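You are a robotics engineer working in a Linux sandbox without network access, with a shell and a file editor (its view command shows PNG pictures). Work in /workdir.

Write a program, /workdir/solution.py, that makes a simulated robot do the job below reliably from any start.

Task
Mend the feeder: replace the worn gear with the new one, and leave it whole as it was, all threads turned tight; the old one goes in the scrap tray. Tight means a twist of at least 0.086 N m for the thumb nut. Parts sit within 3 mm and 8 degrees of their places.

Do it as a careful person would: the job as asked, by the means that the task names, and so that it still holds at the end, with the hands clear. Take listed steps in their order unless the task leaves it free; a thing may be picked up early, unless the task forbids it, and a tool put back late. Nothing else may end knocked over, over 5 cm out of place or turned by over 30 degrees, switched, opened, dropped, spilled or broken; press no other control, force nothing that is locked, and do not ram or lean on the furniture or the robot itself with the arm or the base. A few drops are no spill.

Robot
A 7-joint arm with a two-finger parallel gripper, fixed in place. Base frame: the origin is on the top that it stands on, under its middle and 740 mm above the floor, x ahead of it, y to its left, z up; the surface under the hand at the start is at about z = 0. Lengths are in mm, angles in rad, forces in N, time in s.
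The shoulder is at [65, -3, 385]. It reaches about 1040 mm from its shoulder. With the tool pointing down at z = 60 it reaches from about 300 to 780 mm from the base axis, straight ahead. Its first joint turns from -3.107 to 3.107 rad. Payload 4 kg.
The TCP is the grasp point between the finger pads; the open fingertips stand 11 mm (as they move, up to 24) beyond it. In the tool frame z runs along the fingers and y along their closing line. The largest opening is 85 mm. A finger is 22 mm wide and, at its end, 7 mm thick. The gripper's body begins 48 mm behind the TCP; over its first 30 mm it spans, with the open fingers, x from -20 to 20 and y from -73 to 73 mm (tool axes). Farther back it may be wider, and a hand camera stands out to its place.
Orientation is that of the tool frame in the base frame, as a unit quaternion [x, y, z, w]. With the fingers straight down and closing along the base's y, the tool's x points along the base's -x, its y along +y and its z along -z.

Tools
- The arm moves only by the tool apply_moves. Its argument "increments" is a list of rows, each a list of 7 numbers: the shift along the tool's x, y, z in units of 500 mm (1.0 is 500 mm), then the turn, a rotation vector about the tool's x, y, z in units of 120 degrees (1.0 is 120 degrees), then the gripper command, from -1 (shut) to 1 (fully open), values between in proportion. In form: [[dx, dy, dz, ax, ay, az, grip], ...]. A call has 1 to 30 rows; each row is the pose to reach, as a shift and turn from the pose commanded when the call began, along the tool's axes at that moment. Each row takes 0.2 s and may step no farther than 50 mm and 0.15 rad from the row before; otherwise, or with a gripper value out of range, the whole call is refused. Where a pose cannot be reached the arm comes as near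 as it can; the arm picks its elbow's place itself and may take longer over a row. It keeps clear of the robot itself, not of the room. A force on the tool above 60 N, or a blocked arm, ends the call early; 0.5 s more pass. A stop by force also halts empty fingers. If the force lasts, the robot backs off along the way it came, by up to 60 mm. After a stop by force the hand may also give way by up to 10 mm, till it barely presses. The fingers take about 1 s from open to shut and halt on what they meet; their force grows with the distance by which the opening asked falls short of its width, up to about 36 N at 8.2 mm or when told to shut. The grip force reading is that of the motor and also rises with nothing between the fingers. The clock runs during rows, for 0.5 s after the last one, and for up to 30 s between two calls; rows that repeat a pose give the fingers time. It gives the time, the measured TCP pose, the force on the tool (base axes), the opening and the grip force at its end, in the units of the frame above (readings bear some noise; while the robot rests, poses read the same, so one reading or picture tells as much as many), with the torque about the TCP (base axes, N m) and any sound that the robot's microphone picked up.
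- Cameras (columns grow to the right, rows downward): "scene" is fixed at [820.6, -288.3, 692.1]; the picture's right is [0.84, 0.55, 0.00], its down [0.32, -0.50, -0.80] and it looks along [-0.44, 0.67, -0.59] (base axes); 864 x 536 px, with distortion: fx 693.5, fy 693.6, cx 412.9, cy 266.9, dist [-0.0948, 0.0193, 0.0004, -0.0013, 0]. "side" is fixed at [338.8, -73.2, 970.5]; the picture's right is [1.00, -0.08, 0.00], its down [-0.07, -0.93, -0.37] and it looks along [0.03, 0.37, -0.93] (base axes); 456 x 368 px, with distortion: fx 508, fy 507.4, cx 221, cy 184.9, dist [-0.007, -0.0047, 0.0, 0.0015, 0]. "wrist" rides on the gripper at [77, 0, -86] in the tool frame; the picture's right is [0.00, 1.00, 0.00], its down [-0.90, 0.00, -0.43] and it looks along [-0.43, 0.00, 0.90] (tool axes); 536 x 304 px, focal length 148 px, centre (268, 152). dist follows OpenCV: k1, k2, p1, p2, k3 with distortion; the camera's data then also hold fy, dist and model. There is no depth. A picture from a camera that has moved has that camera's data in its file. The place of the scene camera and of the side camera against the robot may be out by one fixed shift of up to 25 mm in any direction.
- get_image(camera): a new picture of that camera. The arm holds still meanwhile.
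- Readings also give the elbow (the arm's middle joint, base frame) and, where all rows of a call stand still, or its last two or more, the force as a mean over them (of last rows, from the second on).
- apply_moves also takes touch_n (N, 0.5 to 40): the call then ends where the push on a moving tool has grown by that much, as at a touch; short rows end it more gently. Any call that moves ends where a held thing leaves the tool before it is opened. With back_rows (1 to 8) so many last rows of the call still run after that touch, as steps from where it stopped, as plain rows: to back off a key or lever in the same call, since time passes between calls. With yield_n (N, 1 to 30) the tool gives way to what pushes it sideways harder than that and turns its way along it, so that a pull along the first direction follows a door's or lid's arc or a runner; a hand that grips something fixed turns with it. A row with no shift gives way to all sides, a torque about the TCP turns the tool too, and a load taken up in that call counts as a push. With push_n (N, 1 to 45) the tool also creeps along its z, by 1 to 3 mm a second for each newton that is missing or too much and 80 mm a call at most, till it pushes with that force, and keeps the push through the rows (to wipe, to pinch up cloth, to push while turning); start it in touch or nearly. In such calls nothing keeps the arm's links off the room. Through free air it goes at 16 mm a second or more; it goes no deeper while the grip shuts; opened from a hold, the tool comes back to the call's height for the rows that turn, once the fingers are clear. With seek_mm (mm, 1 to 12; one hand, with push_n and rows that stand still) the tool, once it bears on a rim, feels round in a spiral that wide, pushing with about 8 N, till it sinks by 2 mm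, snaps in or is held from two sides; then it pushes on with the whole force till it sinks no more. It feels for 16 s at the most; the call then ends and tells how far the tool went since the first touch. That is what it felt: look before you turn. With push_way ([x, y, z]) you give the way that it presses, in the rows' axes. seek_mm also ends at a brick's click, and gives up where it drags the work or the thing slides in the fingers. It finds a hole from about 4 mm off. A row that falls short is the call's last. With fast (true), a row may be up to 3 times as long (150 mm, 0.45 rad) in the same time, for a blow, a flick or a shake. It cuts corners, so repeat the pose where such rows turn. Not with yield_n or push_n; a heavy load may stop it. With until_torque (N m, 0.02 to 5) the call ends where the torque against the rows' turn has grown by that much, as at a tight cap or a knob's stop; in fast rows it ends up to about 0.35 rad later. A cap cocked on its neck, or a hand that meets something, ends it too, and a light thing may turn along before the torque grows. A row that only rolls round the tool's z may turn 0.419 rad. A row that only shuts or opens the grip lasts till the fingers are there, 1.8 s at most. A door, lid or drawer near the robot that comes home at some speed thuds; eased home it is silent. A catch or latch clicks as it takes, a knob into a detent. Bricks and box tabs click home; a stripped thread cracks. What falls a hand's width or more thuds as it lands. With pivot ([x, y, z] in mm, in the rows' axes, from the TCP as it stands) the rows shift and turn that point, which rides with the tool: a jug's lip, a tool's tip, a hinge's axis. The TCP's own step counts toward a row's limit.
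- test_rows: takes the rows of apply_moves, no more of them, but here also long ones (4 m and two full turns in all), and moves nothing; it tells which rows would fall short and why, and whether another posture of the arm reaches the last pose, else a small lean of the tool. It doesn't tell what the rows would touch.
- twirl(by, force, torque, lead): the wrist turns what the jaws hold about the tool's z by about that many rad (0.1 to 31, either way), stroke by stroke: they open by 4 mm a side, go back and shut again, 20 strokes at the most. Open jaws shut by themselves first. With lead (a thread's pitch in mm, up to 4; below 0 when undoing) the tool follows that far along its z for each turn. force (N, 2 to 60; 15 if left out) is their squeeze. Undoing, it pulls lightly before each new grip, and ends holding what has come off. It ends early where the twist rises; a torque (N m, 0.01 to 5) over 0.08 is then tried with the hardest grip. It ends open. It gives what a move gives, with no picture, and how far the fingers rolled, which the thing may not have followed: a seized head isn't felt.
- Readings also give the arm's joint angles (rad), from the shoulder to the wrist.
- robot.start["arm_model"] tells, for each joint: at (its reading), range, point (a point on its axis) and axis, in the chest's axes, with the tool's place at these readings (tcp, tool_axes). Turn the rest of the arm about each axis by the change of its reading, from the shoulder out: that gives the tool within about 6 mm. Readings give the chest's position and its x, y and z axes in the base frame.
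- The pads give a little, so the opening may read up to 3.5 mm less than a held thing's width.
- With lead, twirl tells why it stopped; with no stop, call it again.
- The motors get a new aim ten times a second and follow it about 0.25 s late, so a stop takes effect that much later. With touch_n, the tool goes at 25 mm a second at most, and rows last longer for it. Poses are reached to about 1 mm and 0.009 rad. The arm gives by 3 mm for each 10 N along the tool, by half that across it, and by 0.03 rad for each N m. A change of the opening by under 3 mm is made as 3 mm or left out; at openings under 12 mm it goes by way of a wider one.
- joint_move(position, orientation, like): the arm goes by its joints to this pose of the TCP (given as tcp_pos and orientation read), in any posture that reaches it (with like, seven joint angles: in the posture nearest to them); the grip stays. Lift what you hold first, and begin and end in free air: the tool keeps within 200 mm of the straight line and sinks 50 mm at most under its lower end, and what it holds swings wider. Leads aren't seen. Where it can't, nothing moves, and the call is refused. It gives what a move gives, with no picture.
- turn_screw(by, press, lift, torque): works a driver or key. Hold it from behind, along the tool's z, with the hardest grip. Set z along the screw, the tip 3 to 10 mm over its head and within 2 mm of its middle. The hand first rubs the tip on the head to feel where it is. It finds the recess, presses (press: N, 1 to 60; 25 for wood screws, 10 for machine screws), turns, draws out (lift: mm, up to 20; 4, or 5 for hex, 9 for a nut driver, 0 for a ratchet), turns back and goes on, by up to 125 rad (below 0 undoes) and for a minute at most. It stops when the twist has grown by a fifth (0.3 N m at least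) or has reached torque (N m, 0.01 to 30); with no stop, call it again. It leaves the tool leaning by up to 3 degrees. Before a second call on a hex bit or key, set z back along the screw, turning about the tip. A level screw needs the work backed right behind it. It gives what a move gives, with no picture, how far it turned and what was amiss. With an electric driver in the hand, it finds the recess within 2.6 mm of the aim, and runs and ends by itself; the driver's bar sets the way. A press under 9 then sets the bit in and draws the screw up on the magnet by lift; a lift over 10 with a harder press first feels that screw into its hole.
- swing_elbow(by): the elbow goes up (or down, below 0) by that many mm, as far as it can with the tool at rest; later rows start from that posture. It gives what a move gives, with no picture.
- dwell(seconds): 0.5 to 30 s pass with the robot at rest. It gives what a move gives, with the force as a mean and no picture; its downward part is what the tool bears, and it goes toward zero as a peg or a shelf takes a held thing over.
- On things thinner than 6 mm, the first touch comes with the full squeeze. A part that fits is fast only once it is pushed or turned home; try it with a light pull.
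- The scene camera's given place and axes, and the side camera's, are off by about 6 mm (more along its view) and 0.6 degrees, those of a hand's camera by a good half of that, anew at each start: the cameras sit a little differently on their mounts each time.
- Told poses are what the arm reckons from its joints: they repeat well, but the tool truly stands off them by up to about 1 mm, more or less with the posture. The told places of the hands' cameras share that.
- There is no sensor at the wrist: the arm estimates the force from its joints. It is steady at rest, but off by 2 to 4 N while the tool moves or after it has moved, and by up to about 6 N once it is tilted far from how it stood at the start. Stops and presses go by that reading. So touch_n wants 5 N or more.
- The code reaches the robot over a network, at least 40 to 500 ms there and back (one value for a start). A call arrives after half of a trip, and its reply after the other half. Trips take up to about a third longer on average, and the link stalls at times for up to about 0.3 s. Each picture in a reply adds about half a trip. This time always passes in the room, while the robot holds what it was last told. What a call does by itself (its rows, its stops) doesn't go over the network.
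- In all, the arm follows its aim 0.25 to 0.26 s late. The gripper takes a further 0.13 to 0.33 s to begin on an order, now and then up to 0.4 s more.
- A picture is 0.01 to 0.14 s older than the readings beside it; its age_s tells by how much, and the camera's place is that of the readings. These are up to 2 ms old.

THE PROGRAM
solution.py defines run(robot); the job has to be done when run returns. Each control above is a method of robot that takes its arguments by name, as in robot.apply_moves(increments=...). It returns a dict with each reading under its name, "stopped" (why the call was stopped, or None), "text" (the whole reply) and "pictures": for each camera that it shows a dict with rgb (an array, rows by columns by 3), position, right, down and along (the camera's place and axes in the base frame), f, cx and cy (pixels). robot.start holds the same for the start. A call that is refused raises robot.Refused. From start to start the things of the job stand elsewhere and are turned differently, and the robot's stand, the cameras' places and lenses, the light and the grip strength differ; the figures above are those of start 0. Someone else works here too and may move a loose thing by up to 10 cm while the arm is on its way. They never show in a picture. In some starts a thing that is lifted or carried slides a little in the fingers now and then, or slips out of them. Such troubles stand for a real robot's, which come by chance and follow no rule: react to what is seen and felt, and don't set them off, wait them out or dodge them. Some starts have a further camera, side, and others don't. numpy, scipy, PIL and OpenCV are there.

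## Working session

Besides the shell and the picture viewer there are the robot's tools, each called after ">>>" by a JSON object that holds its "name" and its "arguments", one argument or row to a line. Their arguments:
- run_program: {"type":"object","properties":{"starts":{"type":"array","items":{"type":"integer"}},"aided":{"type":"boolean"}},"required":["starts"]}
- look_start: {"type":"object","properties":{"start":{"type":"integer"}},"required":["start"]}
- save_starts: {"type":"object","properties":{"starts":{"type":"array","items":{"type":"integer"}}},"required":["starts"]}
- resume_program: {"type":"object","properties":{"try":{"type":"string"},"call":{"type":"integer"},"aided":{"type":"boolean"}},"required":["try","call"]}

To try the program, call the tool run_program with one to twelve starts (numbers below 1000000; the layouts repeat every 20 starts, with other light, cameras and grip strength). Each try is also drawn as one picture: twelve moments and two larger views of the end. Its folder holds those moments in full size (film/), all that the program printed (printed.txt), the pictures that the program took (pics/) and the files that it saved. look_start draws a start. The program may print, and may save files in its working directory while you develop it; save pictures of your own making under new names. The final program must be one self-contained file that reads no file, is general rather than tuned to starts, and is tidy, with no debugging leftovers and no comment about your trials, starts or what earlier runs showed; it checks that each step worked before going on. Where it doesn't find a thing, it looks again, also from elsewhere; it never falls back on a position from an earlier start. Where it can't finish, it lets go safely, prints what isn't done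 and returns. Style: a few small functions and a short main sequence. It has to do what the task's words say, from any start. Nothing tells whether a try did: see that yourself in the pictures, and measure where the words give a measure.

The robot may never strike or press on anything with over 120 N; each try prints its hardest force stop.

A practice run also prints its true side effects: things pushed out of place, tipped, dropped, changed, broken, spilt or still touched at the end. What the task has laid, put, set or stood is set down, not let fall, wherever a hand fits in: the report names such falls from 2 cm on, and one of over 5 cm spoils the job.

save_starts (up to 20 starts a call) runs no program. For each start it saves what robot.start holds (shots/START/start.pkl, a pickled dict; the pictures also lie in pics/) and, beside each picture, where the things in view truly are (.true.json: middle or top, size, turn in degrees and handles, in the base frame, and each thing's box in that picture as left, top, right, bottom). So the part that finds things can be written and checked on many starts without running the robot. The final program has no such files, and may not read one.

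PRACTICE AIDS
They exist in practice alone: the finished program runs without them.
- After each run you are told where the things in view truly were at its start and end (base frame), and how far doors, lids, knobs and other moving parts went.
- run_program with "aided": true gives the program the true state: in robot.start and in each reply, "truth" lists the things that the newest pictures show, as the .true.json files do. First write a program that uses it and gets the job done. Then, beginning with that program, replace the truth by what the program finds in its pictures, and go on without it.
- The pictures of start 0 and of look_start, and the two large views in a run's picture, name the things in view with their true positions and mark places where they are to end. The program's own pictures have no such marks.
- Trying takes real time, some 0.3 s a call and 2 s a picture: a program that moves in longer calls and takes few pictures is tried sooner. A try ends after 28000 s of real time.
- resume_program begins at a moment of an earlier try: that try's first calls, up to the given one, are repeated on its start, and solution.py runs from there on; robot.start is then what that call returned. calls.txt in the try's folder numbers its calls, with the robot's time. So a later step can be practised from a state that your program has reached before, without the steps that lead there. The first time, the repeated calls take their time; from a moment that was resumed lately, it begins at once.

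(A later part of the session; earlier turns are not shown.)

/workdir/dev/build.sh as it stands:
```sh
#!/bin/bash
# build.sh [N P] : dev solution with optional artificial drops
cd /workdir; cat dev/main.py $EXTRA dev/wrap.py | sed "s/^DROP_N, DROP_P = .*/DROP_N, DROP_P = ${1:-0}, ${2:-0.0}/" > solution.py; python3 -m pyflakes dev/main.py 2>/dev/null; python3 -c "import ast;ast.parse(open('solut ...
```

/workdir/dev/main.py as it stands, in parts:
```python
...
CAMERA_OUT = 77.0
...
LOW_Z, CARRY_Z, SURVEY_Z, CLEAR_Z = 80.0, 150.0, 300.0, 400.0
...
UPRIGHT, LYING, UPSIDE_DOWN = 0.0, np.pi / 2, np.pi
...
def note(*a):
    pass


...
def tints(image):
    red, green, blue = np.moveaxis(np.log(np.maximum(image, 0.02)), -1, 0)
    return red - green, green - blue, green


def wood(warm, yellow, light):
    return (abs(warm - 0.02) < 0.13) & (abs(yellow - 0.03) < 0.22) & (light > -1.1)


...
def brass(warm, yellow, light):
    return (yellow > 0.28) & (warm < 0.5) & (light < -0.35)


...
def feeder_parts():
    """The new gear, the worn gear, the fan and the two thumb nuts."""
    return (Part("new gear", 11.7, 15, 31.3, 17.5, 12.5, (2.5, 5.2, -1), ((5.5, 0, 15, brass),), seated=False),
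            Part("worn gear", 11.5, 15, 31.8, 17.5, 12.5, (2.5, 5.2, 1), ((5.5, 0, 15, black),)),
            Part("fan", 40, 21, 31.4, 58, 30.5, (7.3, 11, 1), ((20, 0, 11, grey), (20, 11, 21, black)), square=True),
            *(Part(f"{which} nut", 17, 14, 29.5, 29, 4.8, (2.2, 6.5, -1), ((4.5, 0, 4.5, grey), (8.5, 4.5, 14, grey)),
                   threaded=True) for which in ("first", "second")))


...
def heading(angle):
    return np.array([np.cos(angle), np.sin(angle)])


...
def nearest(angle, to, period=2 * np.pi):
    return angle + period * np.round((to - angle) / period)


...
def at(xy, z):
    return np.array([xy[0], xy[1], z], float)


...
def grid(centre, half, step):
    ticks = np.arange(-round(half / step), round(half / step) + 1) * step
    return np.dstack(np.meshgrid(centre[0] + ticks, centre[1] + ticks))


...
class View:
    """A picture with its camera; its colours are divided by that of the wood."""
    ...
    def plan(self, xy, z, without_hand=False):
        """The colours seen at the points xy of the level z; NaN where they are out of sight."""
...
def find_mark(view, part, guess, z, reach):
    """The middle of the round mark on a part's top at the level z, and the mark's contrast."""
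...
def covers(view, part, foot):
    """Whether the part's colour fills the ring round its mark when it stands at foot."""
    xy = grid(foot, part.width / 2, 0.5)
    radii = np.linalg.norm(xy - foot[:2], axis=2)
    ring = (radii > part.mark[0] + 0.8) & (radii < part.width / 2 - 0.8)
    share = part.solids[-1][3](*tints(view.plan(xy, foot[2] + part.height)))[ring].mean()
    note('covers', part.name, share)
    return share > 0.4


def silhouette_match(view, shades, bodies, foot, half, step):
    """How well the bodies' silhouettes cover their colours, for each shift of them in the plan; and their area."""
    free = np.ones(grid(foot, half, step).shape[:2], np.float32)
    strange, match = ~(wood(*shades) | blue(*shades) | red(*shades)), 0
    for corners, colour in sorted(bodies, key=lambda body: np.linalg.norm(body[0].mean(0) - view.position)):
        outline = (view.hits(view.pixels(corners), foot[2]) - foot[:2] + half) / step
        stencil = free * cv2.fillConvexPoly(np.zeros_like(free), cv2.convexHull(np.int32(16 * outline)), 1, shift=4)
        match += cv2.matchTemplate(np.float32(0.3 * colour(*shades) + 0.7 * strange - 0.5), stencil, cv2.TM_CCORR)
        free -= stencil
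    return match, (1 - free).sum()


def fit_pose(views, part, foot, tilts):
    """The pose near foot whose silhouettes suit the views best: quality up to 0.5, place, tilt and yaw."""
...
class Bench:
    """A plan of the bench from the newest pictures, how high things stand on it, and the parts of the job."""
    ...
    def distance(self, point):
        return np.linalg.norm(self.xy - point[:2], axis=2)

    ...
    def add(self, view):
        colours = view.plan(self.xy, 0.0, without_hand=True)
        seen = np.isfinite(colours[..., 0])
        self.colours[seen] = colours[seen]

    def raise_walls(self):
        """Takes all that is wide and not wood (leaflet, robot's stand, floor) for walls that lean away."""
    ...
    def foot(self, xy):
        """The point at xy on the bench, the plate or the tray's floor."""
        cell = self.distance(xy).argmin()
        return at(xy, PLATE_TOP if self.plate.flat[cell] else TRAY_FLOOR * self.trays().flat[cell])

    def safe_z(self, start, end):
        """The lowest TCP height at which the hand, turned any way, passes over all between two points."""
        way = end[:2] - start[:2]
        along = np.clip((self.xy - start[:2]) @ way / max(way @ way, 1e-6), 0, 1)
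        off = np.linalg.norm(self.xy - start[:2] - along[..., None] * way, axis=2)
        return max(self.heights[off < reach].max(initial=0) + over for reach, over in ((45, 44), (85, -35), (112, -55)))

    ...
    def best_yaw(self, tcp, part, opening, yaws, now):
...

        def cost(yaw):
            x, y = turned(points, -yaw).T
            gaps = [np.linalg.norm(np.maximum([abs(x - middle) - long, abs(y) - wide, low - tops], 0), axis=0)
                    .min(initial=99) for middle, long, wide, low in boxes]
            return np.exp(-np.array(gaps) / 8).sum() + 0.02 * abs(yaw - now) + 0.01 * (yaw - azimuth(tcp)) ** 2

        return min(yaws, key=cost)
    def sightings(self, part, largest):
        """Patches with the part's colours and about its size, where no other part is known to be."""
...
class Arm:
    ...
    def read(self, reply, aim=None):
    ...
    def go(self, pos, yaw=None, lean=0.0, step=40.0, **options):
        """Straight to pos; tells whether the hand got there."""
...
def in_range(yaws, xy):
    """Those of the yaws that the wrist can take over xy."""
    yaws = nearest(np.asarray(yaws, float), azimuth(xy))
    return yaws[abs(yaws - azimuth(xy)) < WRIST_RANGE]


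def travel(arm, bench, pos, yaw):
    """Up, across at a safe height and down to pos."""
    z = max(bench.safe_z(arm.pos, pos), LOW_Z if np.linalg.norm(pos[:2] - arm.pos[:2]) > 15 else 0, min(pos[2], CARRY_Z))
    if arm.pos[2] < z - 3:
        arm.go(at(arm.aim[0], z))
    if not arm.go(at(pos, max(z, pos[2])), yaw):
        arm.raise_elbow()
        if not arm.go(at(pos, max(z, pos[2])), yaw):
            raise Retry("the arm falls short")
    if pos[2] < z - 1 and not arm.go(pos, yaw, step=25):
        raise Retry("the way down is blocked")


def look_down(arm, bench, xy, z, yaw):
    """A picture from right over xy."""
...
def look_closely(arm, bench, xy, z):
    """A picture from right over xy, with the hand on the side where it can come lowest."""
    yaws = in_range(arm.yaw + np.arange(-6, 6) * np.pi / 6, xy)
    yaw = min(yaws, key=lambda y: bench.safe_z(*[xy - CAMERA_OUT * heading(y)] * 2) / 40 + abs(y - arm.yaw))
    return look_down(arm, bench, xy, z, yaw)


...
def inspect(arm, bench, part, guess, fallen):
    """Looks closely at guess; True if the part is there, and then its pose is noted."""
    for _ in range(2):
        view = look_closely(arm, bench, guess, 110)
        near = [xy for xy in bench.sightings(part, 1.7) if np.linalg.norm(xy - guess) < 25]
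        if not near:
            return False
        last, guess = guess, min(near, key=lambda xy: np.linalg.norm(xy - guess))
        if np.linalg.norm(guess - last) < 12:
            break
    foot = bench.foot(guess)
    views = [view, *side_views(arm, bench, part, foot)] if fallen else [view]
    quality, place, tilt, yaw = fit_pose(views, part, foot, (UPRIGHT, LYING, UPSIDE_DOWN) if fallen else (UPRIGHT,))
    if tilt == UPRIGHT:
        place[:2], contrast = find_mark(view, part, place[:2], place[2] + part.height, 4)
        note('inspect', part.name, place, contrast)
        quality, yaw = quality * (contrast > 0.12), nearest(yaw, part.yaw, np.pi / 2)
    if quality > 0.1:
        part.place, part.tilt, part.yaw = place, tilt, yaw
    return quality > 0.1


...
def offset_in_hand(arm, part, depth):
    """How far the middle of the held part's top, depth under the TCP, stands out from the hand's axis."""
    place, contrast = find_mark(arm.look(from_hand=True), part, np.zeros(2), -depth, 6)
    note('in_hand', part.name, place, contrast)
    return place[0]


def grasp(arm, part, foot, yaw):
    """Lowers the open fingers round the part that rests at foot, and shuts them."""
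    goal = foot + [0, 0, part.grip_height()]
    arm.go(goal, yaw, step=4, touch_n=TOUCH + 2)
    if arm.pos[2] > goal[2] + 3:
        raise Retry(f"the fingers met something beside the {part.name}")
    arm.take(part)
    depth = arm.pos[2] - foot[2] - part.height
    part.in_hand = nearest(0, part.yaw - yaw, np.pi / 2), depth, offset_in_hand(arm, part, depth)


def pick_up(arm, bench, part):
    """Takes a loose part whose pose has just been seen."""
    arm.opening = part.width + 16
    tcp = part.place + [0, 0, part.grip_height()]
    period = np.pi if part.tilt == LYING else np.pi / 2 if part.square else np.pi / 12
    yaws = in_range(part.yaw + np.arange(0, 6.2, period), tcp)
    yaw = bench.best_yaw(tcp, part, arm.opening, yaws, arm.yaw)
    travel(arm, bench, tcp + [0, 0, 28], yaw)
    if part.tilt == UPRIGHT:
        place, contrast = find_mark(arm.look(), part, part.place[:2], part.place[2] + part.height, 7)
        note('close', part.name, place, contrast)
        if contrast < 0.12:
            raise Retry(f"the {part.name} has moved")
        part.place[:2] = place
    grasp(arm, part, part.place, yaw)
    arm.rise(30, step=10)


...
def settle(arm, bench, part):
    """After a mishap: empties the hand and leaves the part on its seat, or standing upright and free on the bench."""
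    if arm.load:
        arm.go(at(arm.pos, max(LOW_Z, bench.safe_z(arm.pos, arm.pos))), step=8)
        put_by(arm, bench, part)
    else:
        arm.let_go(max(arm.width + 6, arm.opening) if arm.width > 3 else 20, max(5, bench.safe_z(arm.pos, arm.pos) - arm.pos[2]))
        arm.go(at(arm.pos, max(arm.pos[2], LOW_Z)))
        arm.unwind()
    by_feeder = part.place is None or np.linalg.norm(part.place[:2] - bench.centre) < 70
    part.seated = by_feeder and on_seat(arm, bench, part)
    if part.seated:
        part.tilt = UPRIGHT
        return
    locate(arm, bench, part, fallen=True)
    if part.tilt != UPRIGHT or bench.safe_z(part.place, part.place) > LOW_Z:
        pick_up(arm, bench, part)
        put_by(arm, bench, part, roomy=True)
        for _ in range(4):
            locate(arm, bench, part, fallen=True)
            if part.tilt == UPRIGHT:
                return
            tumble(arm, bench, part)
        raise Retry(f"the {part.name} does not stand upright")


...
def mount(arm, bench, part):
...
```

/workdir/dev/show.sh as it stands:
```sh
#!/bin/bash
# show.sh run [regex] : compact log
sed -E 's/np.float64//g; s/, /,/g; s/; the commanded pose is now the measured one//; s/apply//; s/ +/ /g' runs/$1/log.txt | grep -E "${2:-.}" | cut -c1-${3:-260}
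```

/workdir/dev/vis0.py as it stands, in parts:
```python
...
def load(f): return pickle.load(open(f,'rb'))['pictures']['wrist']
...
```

View /tmp/a.png

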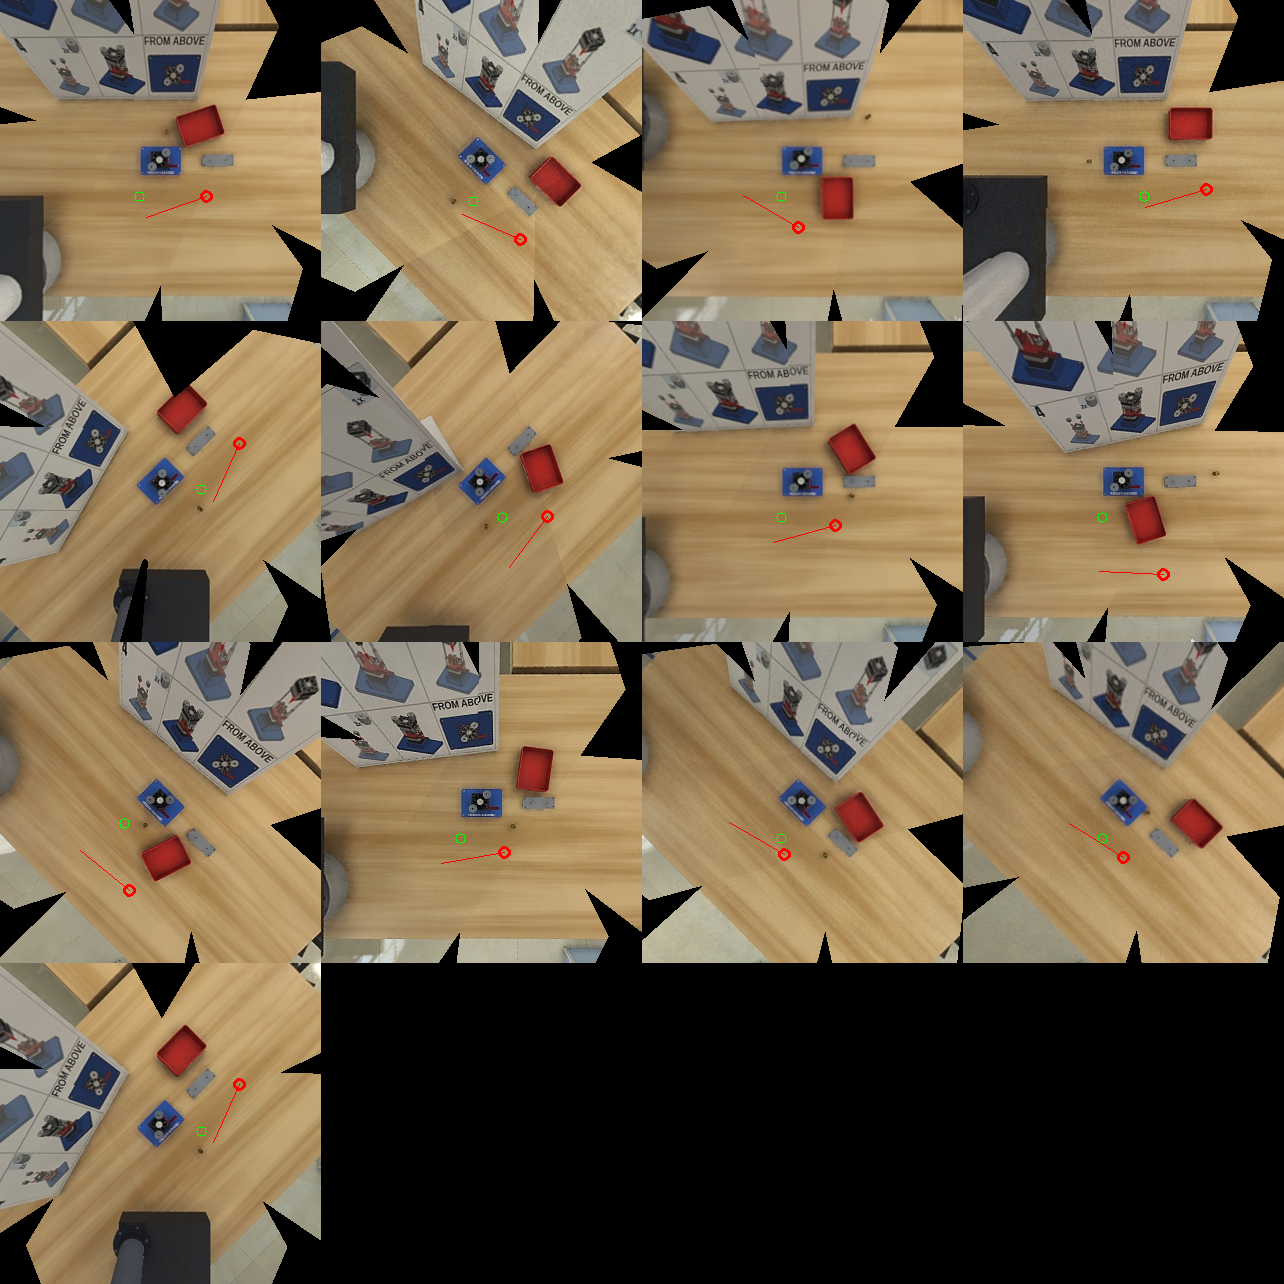

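```bash
cd /workdir && cat > dev/t9.py <<'EOF'
import sys, pickle, glob, cv2, numpy as np, time
sys.path.insert(0,'dev'); from main import *
np.set_printoptions(precision=2, suppress=True)
cols=[]
for d in sorted(glob.glob('runs/014_*'))+['runs/018_start2']:
    D=[pickle.load(open(f,'rb')) for f in sorted(glob.glob(d+'/v0*.pkl'))]
    x=[x for x in D if 'inspect' in x['who']]
    if not x: continue
    x=x[0]; v=View(x['pic'],np.load(d+'/mount.npy'))
    T=[t for t in x['truth'] if t['name']=='new gear'][0]
    xy=grid(T['centre'],16,0.25); c=v.plan(xy,15); t=tints(c); r=np.linalg.norm(xy-T['centre'][:2],axis=2)
    im=np.clip(c*np.array([170,140,95]),0,255).astype(np.uint8)[...,::-1].copy()
    G=lambda a: cv2.cvtColor(np.clip(a*255,0,255).astype(np.uint8),cv2.COLOR_GRAY2BGR)
    cols.append(np.vstack([im,G(0.5+t[1]),G(0.5+2*t[0]),G(brass(*t)*1.0)]))
    ring=(r>3.2)&(r<4.7); out=(r>9)&(r<15)
    print(d[-7:],'ring',np.array([np.median(a[ring]) for a in t]),'out',np.array([np.median(a[out]) for a in t]),'sd',np.array([a[out].std() for a in t]))
cv2.imwrite('/tmp/a.png',np.hstack(cols))
EOF
python3 dev/t9.py
```

```text
_start1 ring [ 0.02  0.32 -0.57] out [ 0.03  0.   -0.29] sd [0.01 0.02 0.06]
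start11 ring [ 0.02  0.25 -0.59] out [-0.01  0.   -0.06] sd [0.01 0.02 0.05]
start14 ring [ 0.02  0.3  -0.64] out [-0.01 -0.02 -0.05] sd [0.01 0.02 0.08]
_start3 ring [-0.    0.3  -0.53] out [ 0.06  0.09 -0.22] sd [0.01 0.03 0.08]
_start4 ring [ 0.03  0.32 -0.59] out [ 0.02  0.02 -0.07] sd [0.02 0.03 0.11]
_start5 ring [ 0.03  0.32 -0.68] out [ 0.    0.01 -0.09] sd [0.01 0.02 0.09]
_start7 ring [ 0.02  0.31 -0.51] out [ 0.03  0.04 -0.12] sd [0.01 0.02 0.11]
_start8 ring [-0.    0.27 -0.48] out [ 0.05  0.06 -0.23] sd [0.01 0.03 0.07]
_start9 ring [ 0.03  0.3  -0.66] out [ 0.03  0.02 -0.21] sd [0.24 0.37 0.24]
_start2 ring [ 0.    0.33 -0.52] out [ 0.03  0.03 -0.18] sd [0.02 0.04 0.07]
```

View /tmp/a.png

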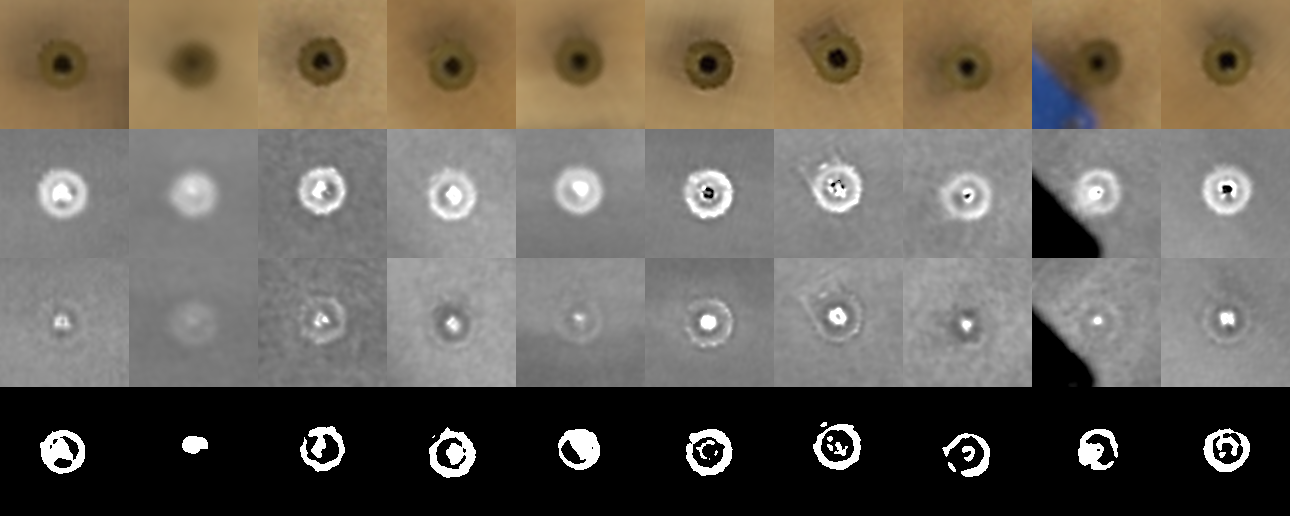

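```bash
cd /workdir && cat > dev/t10.py <<'EOF'
import sys, pickle, glob, cv2, numpy as np, time
sys.path.insert(0,'dev'); from main import *
np.set_printoptions(precision=2, suppress=True)
R={'old':brass,
 'a':lambda w,y,l:(y-1.2*w>0.15)&(y>0.15)&(l<-0.25),
 'b':lambda w,y,l:(np.minimum(y,y-w)>0.16+0.4*np.clip(l+0.35,0,0.3)),
 'c':lambda w,y,l:(np.minimum(y,y-w)>0.14+0.6*np.clip(l+0.45,0,0.3)),
 'd':lambda w,y,l:(np.minimum(y,y-w)>0.19+0.4*np.clip(l+0.45,0,0.3))}
for d in sorted(glob.glob('runs/014_*'))+['runs/018_start2']:
    D=[pickle.load(open(f,'rb')) for f in sorted(glob.glob(d+'/v0*.pkl'))]
    if len(D)<11: continue
    mount=np.load(d+'/mount.npy')
    fanT=[t for x in D[:9] for t in x['truth'] or [] if t['name']=='cooling fan'][0]
    G=[t for x in D[:12] for t in x['truth'] or [] if t['name']=='new gear'][0]
    parts=feeder_parts(); b=Bench(np.array(fanT['centre'][:2]),np.radians(fanT['yaw']),parts)
    for x in D:
        if x['who'].startswith('survey'): b.add(View(x['pic'],mount))
    b.raise_walls(); out=[]
    X=[x for x in D if 'inspect' in x['who']]
    for k,f in R.items():
        p=parts[0]; p.solids=((5.5,0,15,f),)
        S=b.sightings(p,4); hit=sum(np.linalg.norm(s-G['centre'][:2])<15 for s in S)
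        q=fit_pose([View(X[0]['pic'],mount)],p,at(G['centre'],0),(UPRIGHT,))[0] if X else 0
        out.append(f'{k} {hit}/{len(S)-hit} {q:.2f}')
    print(d[-7:],' | '.join(out))
EOF
sed -i 's/strange, match = ~(wood(\*shades) | blue(\*shades) | red(\*shades)), 0/strange, match = ~(wood(*shades) | blue(*shades) | red(*shades)), 0/; s/np.float32(0.3 \* colour(\*shades) + 0.7 \* strange - 0.5)/np.float32(np.maximum(colour(*shades), 0.7 * strange) - 0.5)/' dev/main.py; python3 dev/t10.py
```

```text
_start1 old 1/1 0.29 | a 1/4 0.45 | b 1/1 0.44 | c 1/1 0.45 | d 1/5 0.40
start10 old 2/5 0.00 | a 1/7 0.00 | b 1/7 0.00 | c 1/6 0.00 | d 1/6 0.00
start11 old 1/4 -0.17 | a 1/0 0.30 | b 1/1 0.28 | c 1/7 0.31 | d 1/0 0.15
start14 old 2/4 0.14 | a 1/4 0.34 | b 1/4 0.33 | c 2/4 0.37 | d 2/4 0.28
_start2 old 1/2 0.00 | a 1/3 0.00 | b 1/2 0.00 | c 1/1 0.00 | d 1/6 0.00
_start3 old 2/3 0.27 | a 1/1 0.41 | b 1/1 0.41 | c 1/2 0.42 | d 1/1 0.39
_start4 old 1/4 0.24 | a 1/8 0.46 | b 1/11 0.44 | c 1/15 0.48 | d 1/2 0.35
_start5 old 2/1 0.21 | a 1/1 0.32 | b 1/1 0.31 | c 1/1 0.35 | d 1/1 0.27
_start6 old 1/1 0.00 | a 1/1 0.00 | b 1/1 0.00 | c 1/1 0.00 | d 1/1 0.00
_start7 old 1/23 0.15 | a 1/22 0.37 | b 1/16 0.36 | c 1/18 0.37 | d 1/19 0.28
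_start8 old 1/6 0.06 | a 1/8 0.34 | b 1/6 0.30 | c 1/5 0.33 | d 1/8 0.22
_start9 old 0/5 0.13 | a 1/5 0.30 | b 1/5 0.30 | c 1/8 0.37 | d 1/5 0.22
_start2 old 1/1 0.23 | a 1/3 0.45 | b 1/2 0.45 | c 1/2 0.44 | d 1/4 0.38
```

```bash
cd /workdir && python3 - <<'EOF'
s=open('dev/main.py').read()
s=s.replace("    return (yellow > 0.28) & (warm < 0.5) & (light < -0.35)","    return np.minimum(yellow, yellow - warm) > 0.16 + 0.4 * np.clip(light + 0.35, 0, 0.3)")
open('dev/main.py','w').write(s)
t=open('dev/t10.py').read()
i=t.index("    X=[x for"); 
t=t[:i]+'''    p=parts[0]; S=sorted([s for s in b.sightings(p,4) if 260<np.linalg.norm(s)<830],key=lambda s:np.linalg.norm(s-b.centre))
    w,y,l=tints(b.colours); m=np.minimum(y,y-w)
    print(d[-7:],' '.join(f"{'*' if np.linalg.norm(s-G['centre'][:2])<15 else ''}{np.linalg.norm(s-b.centre):.0f}:{np.nanmax(m[b.distance(s)<6]):.2f}/{wood(w,y,l)[(b.distance(s)<24)&(b.distance(s)>14)].mean():.1f}" for s in S[:9]))
'''
open('dev/t11.py','w').write(t)
EOF
python3 dev/t11.py
```

```text
_start1 *89:0.67/1.0
start10 *149:0.96/1.0 419:0.26/0.9
start11 *236:0.48/1.0
start14 *103:1.46/1.0 446:0.72/0.9
_start2 *143:1.87/1.0
_start3 *137:1.33/1.0
_start4 *154:1.40/1.0
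_start5 *277:2.09/1.0
_start6 *82:0.66/1.0
_start7 *119:0.66/1.0
_start8 *174:1.59/1.0
_start9 *82:0.34/0.7
_start2 *146:1.61/1.0
```

```bash
cd /workdir && dev/build.sh
```

```text
(no output)
```

>>> {"name": "run_program", "arguments": {
  "starts": [8],
  "aided": true
}}

```text
start 8: the program ran to its end; ended at 659 s after 160 calls; force stops 0; side effects: none; picture: runs/022_start8/film.png
truly, at the start (base frame, mm): new gear middle [639.0, -305.0, 8.0], turned 89.0 degrees; cooling fan middle [573.0, -148.0, 81.0], turned -45.0 degrees; thumb nut middle [595.0, -148.0, 98.0], turned -45.0 degrees; thumb nut middle [551.0, -148.0, 98.0], turned -45.0 degrees; scrap tray top [735.0, -190.0, 4.0], turned 123.0 degrees
truly, at the end (base frame, mm): new gear middle [639.0, -305.0, 8.0], turned 89.0 degrees; cooling fan middle [459.0, -200.0, 11.0], turned -90.0 degrees; thumb nut middle [509.0, -256.0, 7.0], turned 118.0 degrees; thumb nut middle [465.0, -86.0, 7.0], turned -153.0 degrees; worn gear middle [594.0, -272.0, 8.0], turned -69.0 degrees; scrap tray top [735.0, -190.0, 4.0], turned 123.0 degrees; leaflet middle [583.0, 123.0, 133.0], turned -42.0 degrees; scrap tray middle [735.0, -190.0, 13.0], turned 123.0 degrees
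Again: the arm falls short.
Stopped: the worn gear was not found. Not done: scrap the worn gear, mount the new gear, mount the fan, mount the first nut, mount the second nut
```

```bash
cd /workdir && dev/show.sh 022_start8 . 210 | sed -n '/locate_tray/,$p' | head -48
```

```text
(no output)
```

```bash
cd /workdir && dev/show.sh 022_start8 . 200 | grep -n AGAIN;  dev/show.sh 022_start8 . 200 | grep -B8 -A32 -m1 AGAIN
```

```text
98: # AGAIN the arm falls short
 84 12 take_off<scrap t544 p[572.6,-148.0,150.0] y-45.0 tl[-0.1 0. ] F[-0.5,0.7,-2.2] Tz-0.09 w11.5/40 j3 0.2 j7 -0.4 
 85 1 travel<look_down<look_closely t545 p[571.9,-147.6,159.5] y-45.0 tl[-0.1 0. ] F[0.9,-0.7,-1.3] Tz-0.1 w11.5/41 j3 0.2 j7 -0.4 
 86 14 travel<look_down<look_closely t549 p[779.3,-136.8,159.0] y-128.6 tl[ 0.3 -0.1] F[-0.1,-0.4,0.0] Tz0.09 w11.5/41 j3 0.5 j7 -2.0 
 MORE {'out of reach,approached as far as the arm can': 'row 14 (row 14: joint 4 at its end (1 is at the shoulder); short by 18.0 mm and 0.105 rad)'}
 87 swing0 raise_elbow<travel<look_down t550 p[779.3,-136.8,159.5] y-128.6 tl[ 0.4 -0.2] F[-0.1,-0.4,-0.1] Tz0.09 w11.5/41 j3 0.5 j7 -2.0 {'by': 300} 
 MORE {'out of reach,approached as far as the arm can': 'row 1'}
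 88 1 travel<look_down<look_closely t552 p[780.0,-136.5,158.9] y-129.1 tl[ 0.5 -0.2] F[-0.6,0.1,-0.1] Tz0.07 w11.5/40 j3 0.5 j7 -2.1 
 MORE {'out of reach,approached as far as the arm can': 'row 1 (row 1: joint 4 at its end (1 is at the shoulder); short by 17.0 mm and 0.105 rad)'}
 # AGAIN the arm falls short
 89 5 settle t554 p[779.9,-136.9,120.9] y-129.0 tl[0.4 0.3] F[-0.2,0.0,0.1] Tz-0.03 w11.5/41 j3 0.5 j7 -2.0 
 # spot False [ 593.32 -270.52] 125.44
 90 10 travel<put_by<settle t557 p[592.5,-269.9,112.6] y-129.0 tl[-0. 0.1] F[1.3,0.2,-0.3] Tz0.06 w11.5/41 j3 0.5 j7 -1.5 
 91 2 travel<put_by<settle t558 p[593.4,-270.0,80.6] y-129.0 tl[-0.1 0.2] F[0.1,0.6,0.9] Tz-0.02 w11.5/41 j3 0.5 j7 -1.4 
 92 v017 put_by<settle ('new',639,-305,8,89,0) ('cool',459,-200,11,-90,0) ('thum',509,-256,7,118,0) ('thum',465,-86,7,-153,0) ('worn',593,-271,57,-129,0) ('scra',735,-190,13,123,0)
 93 9 travel<set_down<put_by t561 p[593.7,-270.3,50.9] y-69.1 tl[0.1 0.1] F[-0.3,0.7,0.6] Tz0.02 w11.5/41 j3 0.2 j7 -0.6 
 94 1 travel<set_down<put_by t562 p[593.2,-270.2,45.6] y-69.2 tl[0.1 0.1] F[-0.6,1.4,-0.2] Tz0.02 w11.5/41 j3 0.2 j7 -0.6 
 95 12 set_down<put_by<settle t565 p[593.5,-270.3,30.5] y-69.2 tl[0.1 0.1] F[0.4,-0.7,1.9] Tz0.05 w11.5/41 j3 0.2 j7 -0.6 {'touch_n': 6.0} STOP stopped in row 11: the force on the tool changed by as m
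 96 1 let_go<set_down<put_by t566 p[593.5,-270.2,30.4] y-69.2 tl[0.1 0.1] F[0.6,-0.6,1.8] Tz0.03 w25.6/0 j3 0.2 j7 -0.6 
 97 5 let_go<set_down<put_by t568 p[593.1,-271.1,65.6] y-69.2 tl[0.1 0.1] F[0.1,1.3,-1.0] Tz-0.11 w25.6/0 j3 0.2 j7 -0.6 
 98 2 travel<look_down<look_closely t570 p[593.2,-270.2,110.6] y-69.3 tl[-0.3 -0.2] F[-0.1,-0.2,-1.4] Tz0.03 w25.6/0 j3 0.2 j7 -0.6 
 99 9 travel<look_down<look_closely t572 p[517.2,-257.5,110.1] y-8.8 tl[ 0.1 -0.2] F[-0.2,1.4,-0.4] Tz-0.08 w25.6/0 j3 -0.0 j7 0.3 
100 v018 look_down<look_closely<inspect ('new',639,-305,8,89,0) ('cool',459,-200,11,-90,0) ('thum',509,-256,7,118,0) ('thum',465,-86,7,-153,0) ('worn',594,-272,8,-69,0) ('scra',735,-190,13,123,0)
101 9 travel<side_views<inspect t575 p[585.2,-280.3,79.1] y50.1 tl[-0.2 -0.2] F[-1.6,-0.9,1.1] Tz0.02 w25.6/0 j3 -0.3 j7 1.1 
102 2 travel<side_views<inspect t576 p[586.1,-279.8,52.8] y50.1 tl[-0.2 -0.2] F[0.6,0.2,0.5] Tz0.03 w25.6/0 j3 -0.3 j7 1.1 
103 v019 side_views<inspect<locate ('new',639,-305,8,89,0) ('cool',459,-200,11,-90,0) ('thum',509,-256,7,118,0) ('thum',465,-86,7,-153,0) ('worn',594,-272,8,-69,0) ('scra',735,-190,13,123,0)
104 1 travel<side_views<inspect t578 p[585.5,-279.9,80.0] y50.1 tl[0.2 0.1] F[0.0,0.2,0.1] Tz0.05 w25.6/0 j3 -0.3 j7 1.1 
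105 22 travel<side_views<inspect t583 p[595.5,-259.5,80.5] y-99.3 tl[ 0.1 -0.1] F[0.2,-0.2,-0.4] Tz-0.04 w25.6/0 j3 0.3 j7 -1.0 
106 2 travel<side_views<inspect t584 p[595.3,-259.5,53.3] y-99.2 tl[0.1 0.1] F[-0.5,1.8,-0.1] Tz0.08 w25.6/0 j3 0.3 j7 -1.0 
107 v020 side_views<inspect<locate ('new',639,-305,8,89,0) ('cool',459,-200,11,-90,0) ('thum',509,-256,7,118,0) ('thum',465,-86,7,-153,0) ('worn',594,-272,8,-69,0) ('scra',735,-190,13,123,0)
 # pose worn gear [60,35,60] 0.334 [ 593.82 -270.45 0. ] 0.0 0.0
 # inspect worn gear [ 593.93 -269.94 0. ] -0.031
108 2 travel<look_down<look_closely t586 p[594.6,-259.4,109.9] y-99.2 tl[0.1 0.1] F[-0.2,1.2,-1.2] Tz-0.02 w25.6/0 j3 0.4 j7 -1.0 
109 9 travel<look_down<look_closely t589 p[665.5,-243.6,109.5] y-159.1 tl[-0.1 -0.1] F[-0.2,0.5,-0.1] Tz0.11 w25.6/0 j3 0.6 j7 -2.1 
110 v021 look_down<look_closely<inspect ('new',639,-305,8,89,0) ('cool',459,-200,11,-90,0) ('thum',509,-256,7,118,0) ('thum',465,-86,7,-153,0) ('worn',594,-272,8,-69,0) ('scra',735,-190,13,123,0)
111 9 travel<side_views<inspect t592 p[595.5,-258.5,80.1] y-98.8 tl[0. 0.] F[1.1,0.7,1.1] Tz-0.01 w25.6/0 j3 0.3 j7 -1.0 
112 2 travel<side_views<inspect t593 p[595.0,-258.5,52.9] y-98.9 tl[-0.1 0.1] F[-0.3,0.5,0.2] Tz0.0 w25.6/0 j3 0.3 j7 -1.0 
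113 v022 side_views<inspect<locate ('new',639,-305,8,89,0) ('cool',459,-200,11,-90,0) ('thum',509,-256,7,118,0) ('thum',465,-86,7,-153,0) ('worn',594,-272,8,-69,0) ('scra',735,-190,13,123,0)
114 1 travel<side_views<inspect t595 p[595.5,-258.4,80.1] y-98.9 tl[0. 0.] F[0.2,0.6,-0.6] Tz0.05 w25.6/0 j3 0.3 j7 -1.0 
115 22 travel<side_views<inspect t600 p[585.1,-280.0,80.2] y50.1 tl[-0. 0.1] F[0.1,0.4,0.0] Tz0.08 w25.6/0 j3 -0.3 j7 1.1 
116 2 travel<side_views<inspect t601 p[586.4,-279.7,53.1] y50.1 tl[0.1 0.2] F[-1.0,0.9,0.9] Tz0.01 w25.6/0 j3 -0.3 j7 1.1 
117 v023 side_views<inspect<locate ('new',639,-305,8,89,0) ('cool',459,-200,11,-90,0) ('thum',509,-256,7,118,0) ('thum',465,-86,7,-153,0) ('worn',594,-272,8,-69,0) ('scra',735,-190,13,123,0)
```

```bash
cd /workdir && python3 - <<'EOF'
import json,glob,numpy as np
for s in range(20):
    T={}
    for f in glob.glob(f'shots/{s}/pics/*.true.json'):
        for t in json.load(open(f))['things']: T[t['name']]=np.array(t.get('centre',t.get('top'))[:2])
    print(s,*[f"{k[:4]} {np.linalg.norm(v):.0f}/{np.arctan2(v[1],v[0]):.1f}" for k,v in sorted(T.items()) if k[:4] in('cool','new ','scra')],end=' ;; ')
s=open('dev/main.py').read()
def sub(a,b):
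    global s
    assert s.count(a)==1,a
    s=s.replace(a,b)
sub('''    yaws = in_range(arm.yaw + np.arange(-6, 6) * np.pi / 6, xy)
    yaw = min(yaws, key=lambda y: bench.safe_z(*[xy - CAMERA_OUT * heading(y)] * 2) / 40 + abs(y - arm.yaw))
    return look_down(arm, bench, xy, z, yaw)
''','''    def cost(yaw):
        tcp = xy - CAMERA_OUT * heading(yaw)
        return max(bench.safe_z(tcp, tcp), z) / 40 + max(abs(np.linalg.norm(tcp) - 520) - 200, 0) / 10 + abs(yaw - arm.yaw)

    return look_down(arm, bench, xy, z, min(in_range(arm.yaw + np.arange(12) * np.pi / 6, xy), key=cost))
''')
sub('(2.5, 5.2, 1), ((5.5, 0, 15, black),)','None, ((5.5, 0, 15, black),)')
sub('''    """Whether the part's colour fills the ring round its mark when it stands at foot."""''','''    """Whether the part's colour fills the outer ring of its top when it stands at foot."""''')
sub('(radii > part.mark[0] + 0.8)','(radii > 0.28 * part.width)')
sub('''    if tilt == UPRIGHT:
        place[:2], contrast = find_mark(view, part, place[:2], place[2] + part.height, 4)
        note('inspect', part.name, place, contrast)
        quality, yaw = quality * (contrast > 0.12), nearest(yaw, part.yaw, np.pi / 2)
    if quality > 0.1:
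        part.place, part.tilt, part.yaw = place, tilt, yaw
    return quality > 0.1
''','''    if quality < 0.1 or tilt == UPRIGHT and part.mark and find_mark(view, part, place, place[2] + part.height, 4)[1] < 0.12:
        return False
    part.place, part.tilt, part.yaw = place, tilt, yaw if tilt == LYING else nearest(yaw, part.yaw, np.pi / 2)
    return True
''')
sub('''    if part.tilt == UPRIGHT:
        place, contrast''','''    if part.tilt == UPRIGHT and part.mark:
        place, contrast''')
sub('''depth, offset_in_hand(arm, part, depth)
''','''depth, part.mark and offset_in_hand(arm, part, depth)
''')
sub("arm.pos[:2]) > 15 else 0","arm.pos[:2]) > 30 else 0")
sub("arm.go(at(arm.pos, max(LOW_Z, bench.safe_z(arm.pos, arm.pos))), step=8)","arm.go(at(arm.pos, max(arm.pos[2], LOW_Z, bench.safe_z(arm.pos, arm.pos))), step=8)")
open('dev/main.py','w').write(s)
EOF
dev/build.sh
cat > dev/sum.py <<'EOF'
import sys,re,glob,numpy as np
for d in sys.argv[1:]:
    L=open(d+'/log.txt').read().replace('np.float64','')
    out=[]
    for l in L.splitlines():
        l=l.strip()
        m=re.match(r'# (in_hand|fit2|fit|covers|pose|close) (new gear|worn gear|fan|first nut|second nut) (.*)',l)
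        if m:
            v=[float(x) for x in re.findall(r'-?\d+\.?\d*(?:e-?\d+)?',m[3])]
            if m[1]=='in_hand': out.append(f'({v[0]:.1f})')
            elif m[1]=='covers': out.append(f'c{v[0]:.1f}')
            elif m[1]=='close': pass
            elif m[1]=='pose': out.append(f'|{m[2][:3]}'+(f'{v[1]:.2f}'[1:] if len(v)<9 else f'[{v[0]:.0f},{v[1]:.0f},{v[2]:.0f}]q{v[3]:.2f}'))
            else: out.append(f'{"=" if m[1]=="fit" else ">"}{v[0]:.1f}')
        m=re.match(r'# tight ([\d.]+) (.*)',l)
        if m: out.append(f'T{float(m[1]):.0f}'+('' if 'rose to the torque' in m[2] else '!'+m[2][:40]))
        m=re.match(r'# AGAIN (.*)',l)
        if m: out.append('<<'+m[1][4:].replace('in the fingers','')+'>>')
        if 'left the tool' in l: out.append('SLIP')
        if '# DROP' in l: out.append('DROP:'+l.split()[-1].split('<')[-1])
        if 'take<tumble' in l and 'v0' not in l: out.append('TUMBLE')
        if 'Traceback' in l: out.append('CRASH')
    print(d.split('start')[-1]+':',''.join(x if x[0] in '(=>' else ' '+x for x in out))
EOF
```

```text
0 cool 549/0.6 new  622/0.4 scra 731/0.5 ;; 1 cool 508/0.6 new  576/0.7 scra 657/0.7 ;; 2 cool 431/1.6 new  371/1.2 scra 643/1.5 ;; 3 cool 592/1.3 new  468/1.2 scra 688/1.1 ;; 4 cool 592/0.5 new  703/0.4 scra 760/0.5 ;; 5 cool 524/0.5 new  783/0.4 scra 542/0.3 ;; 6 cool 549/-0.2 new  525/-0.4 scra 617/-0.5 ;; 7 cool 568/0.5 new  630/0.3 scra 747/0.5 ;; 8 cool 592/-0.3 new  708/-0.4 scra 759/-0.3 ;; 9 cool 568/-0.3 new  644/-0.3 scra 785/-0.3 ;; 10 cool 431/-0.0 new  372/-0.4 scra 643/-0.1 ;; 11 cool 520/-0.2 new  705/0.0 scra 645/-0.3 ;; 12 cool 508/-0.2 new  630/-0.4 scra 724/-0.2 ;; 13 cool 456/0.5 new  532/0.7 scra 614/0.5 ;; 14 cool 398/0.7 new  323/0.9 scra 613/0.6 ;; 15 cool 524/0.5 new  606/0.6 scra 741/0.5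 ;; 16 cool 592/-0.3 new  686/-0.2 scra 619/-0.5 ;; 17 cool 412/0.5 new  481/0.4 scra 629/0.5 ;; 18 cool 549/0.6 new  450/0.9 scra 482/0.4 ;; 19 cool 592/0.5 new  474/0.6 scra 754/0.5 ;; 
```

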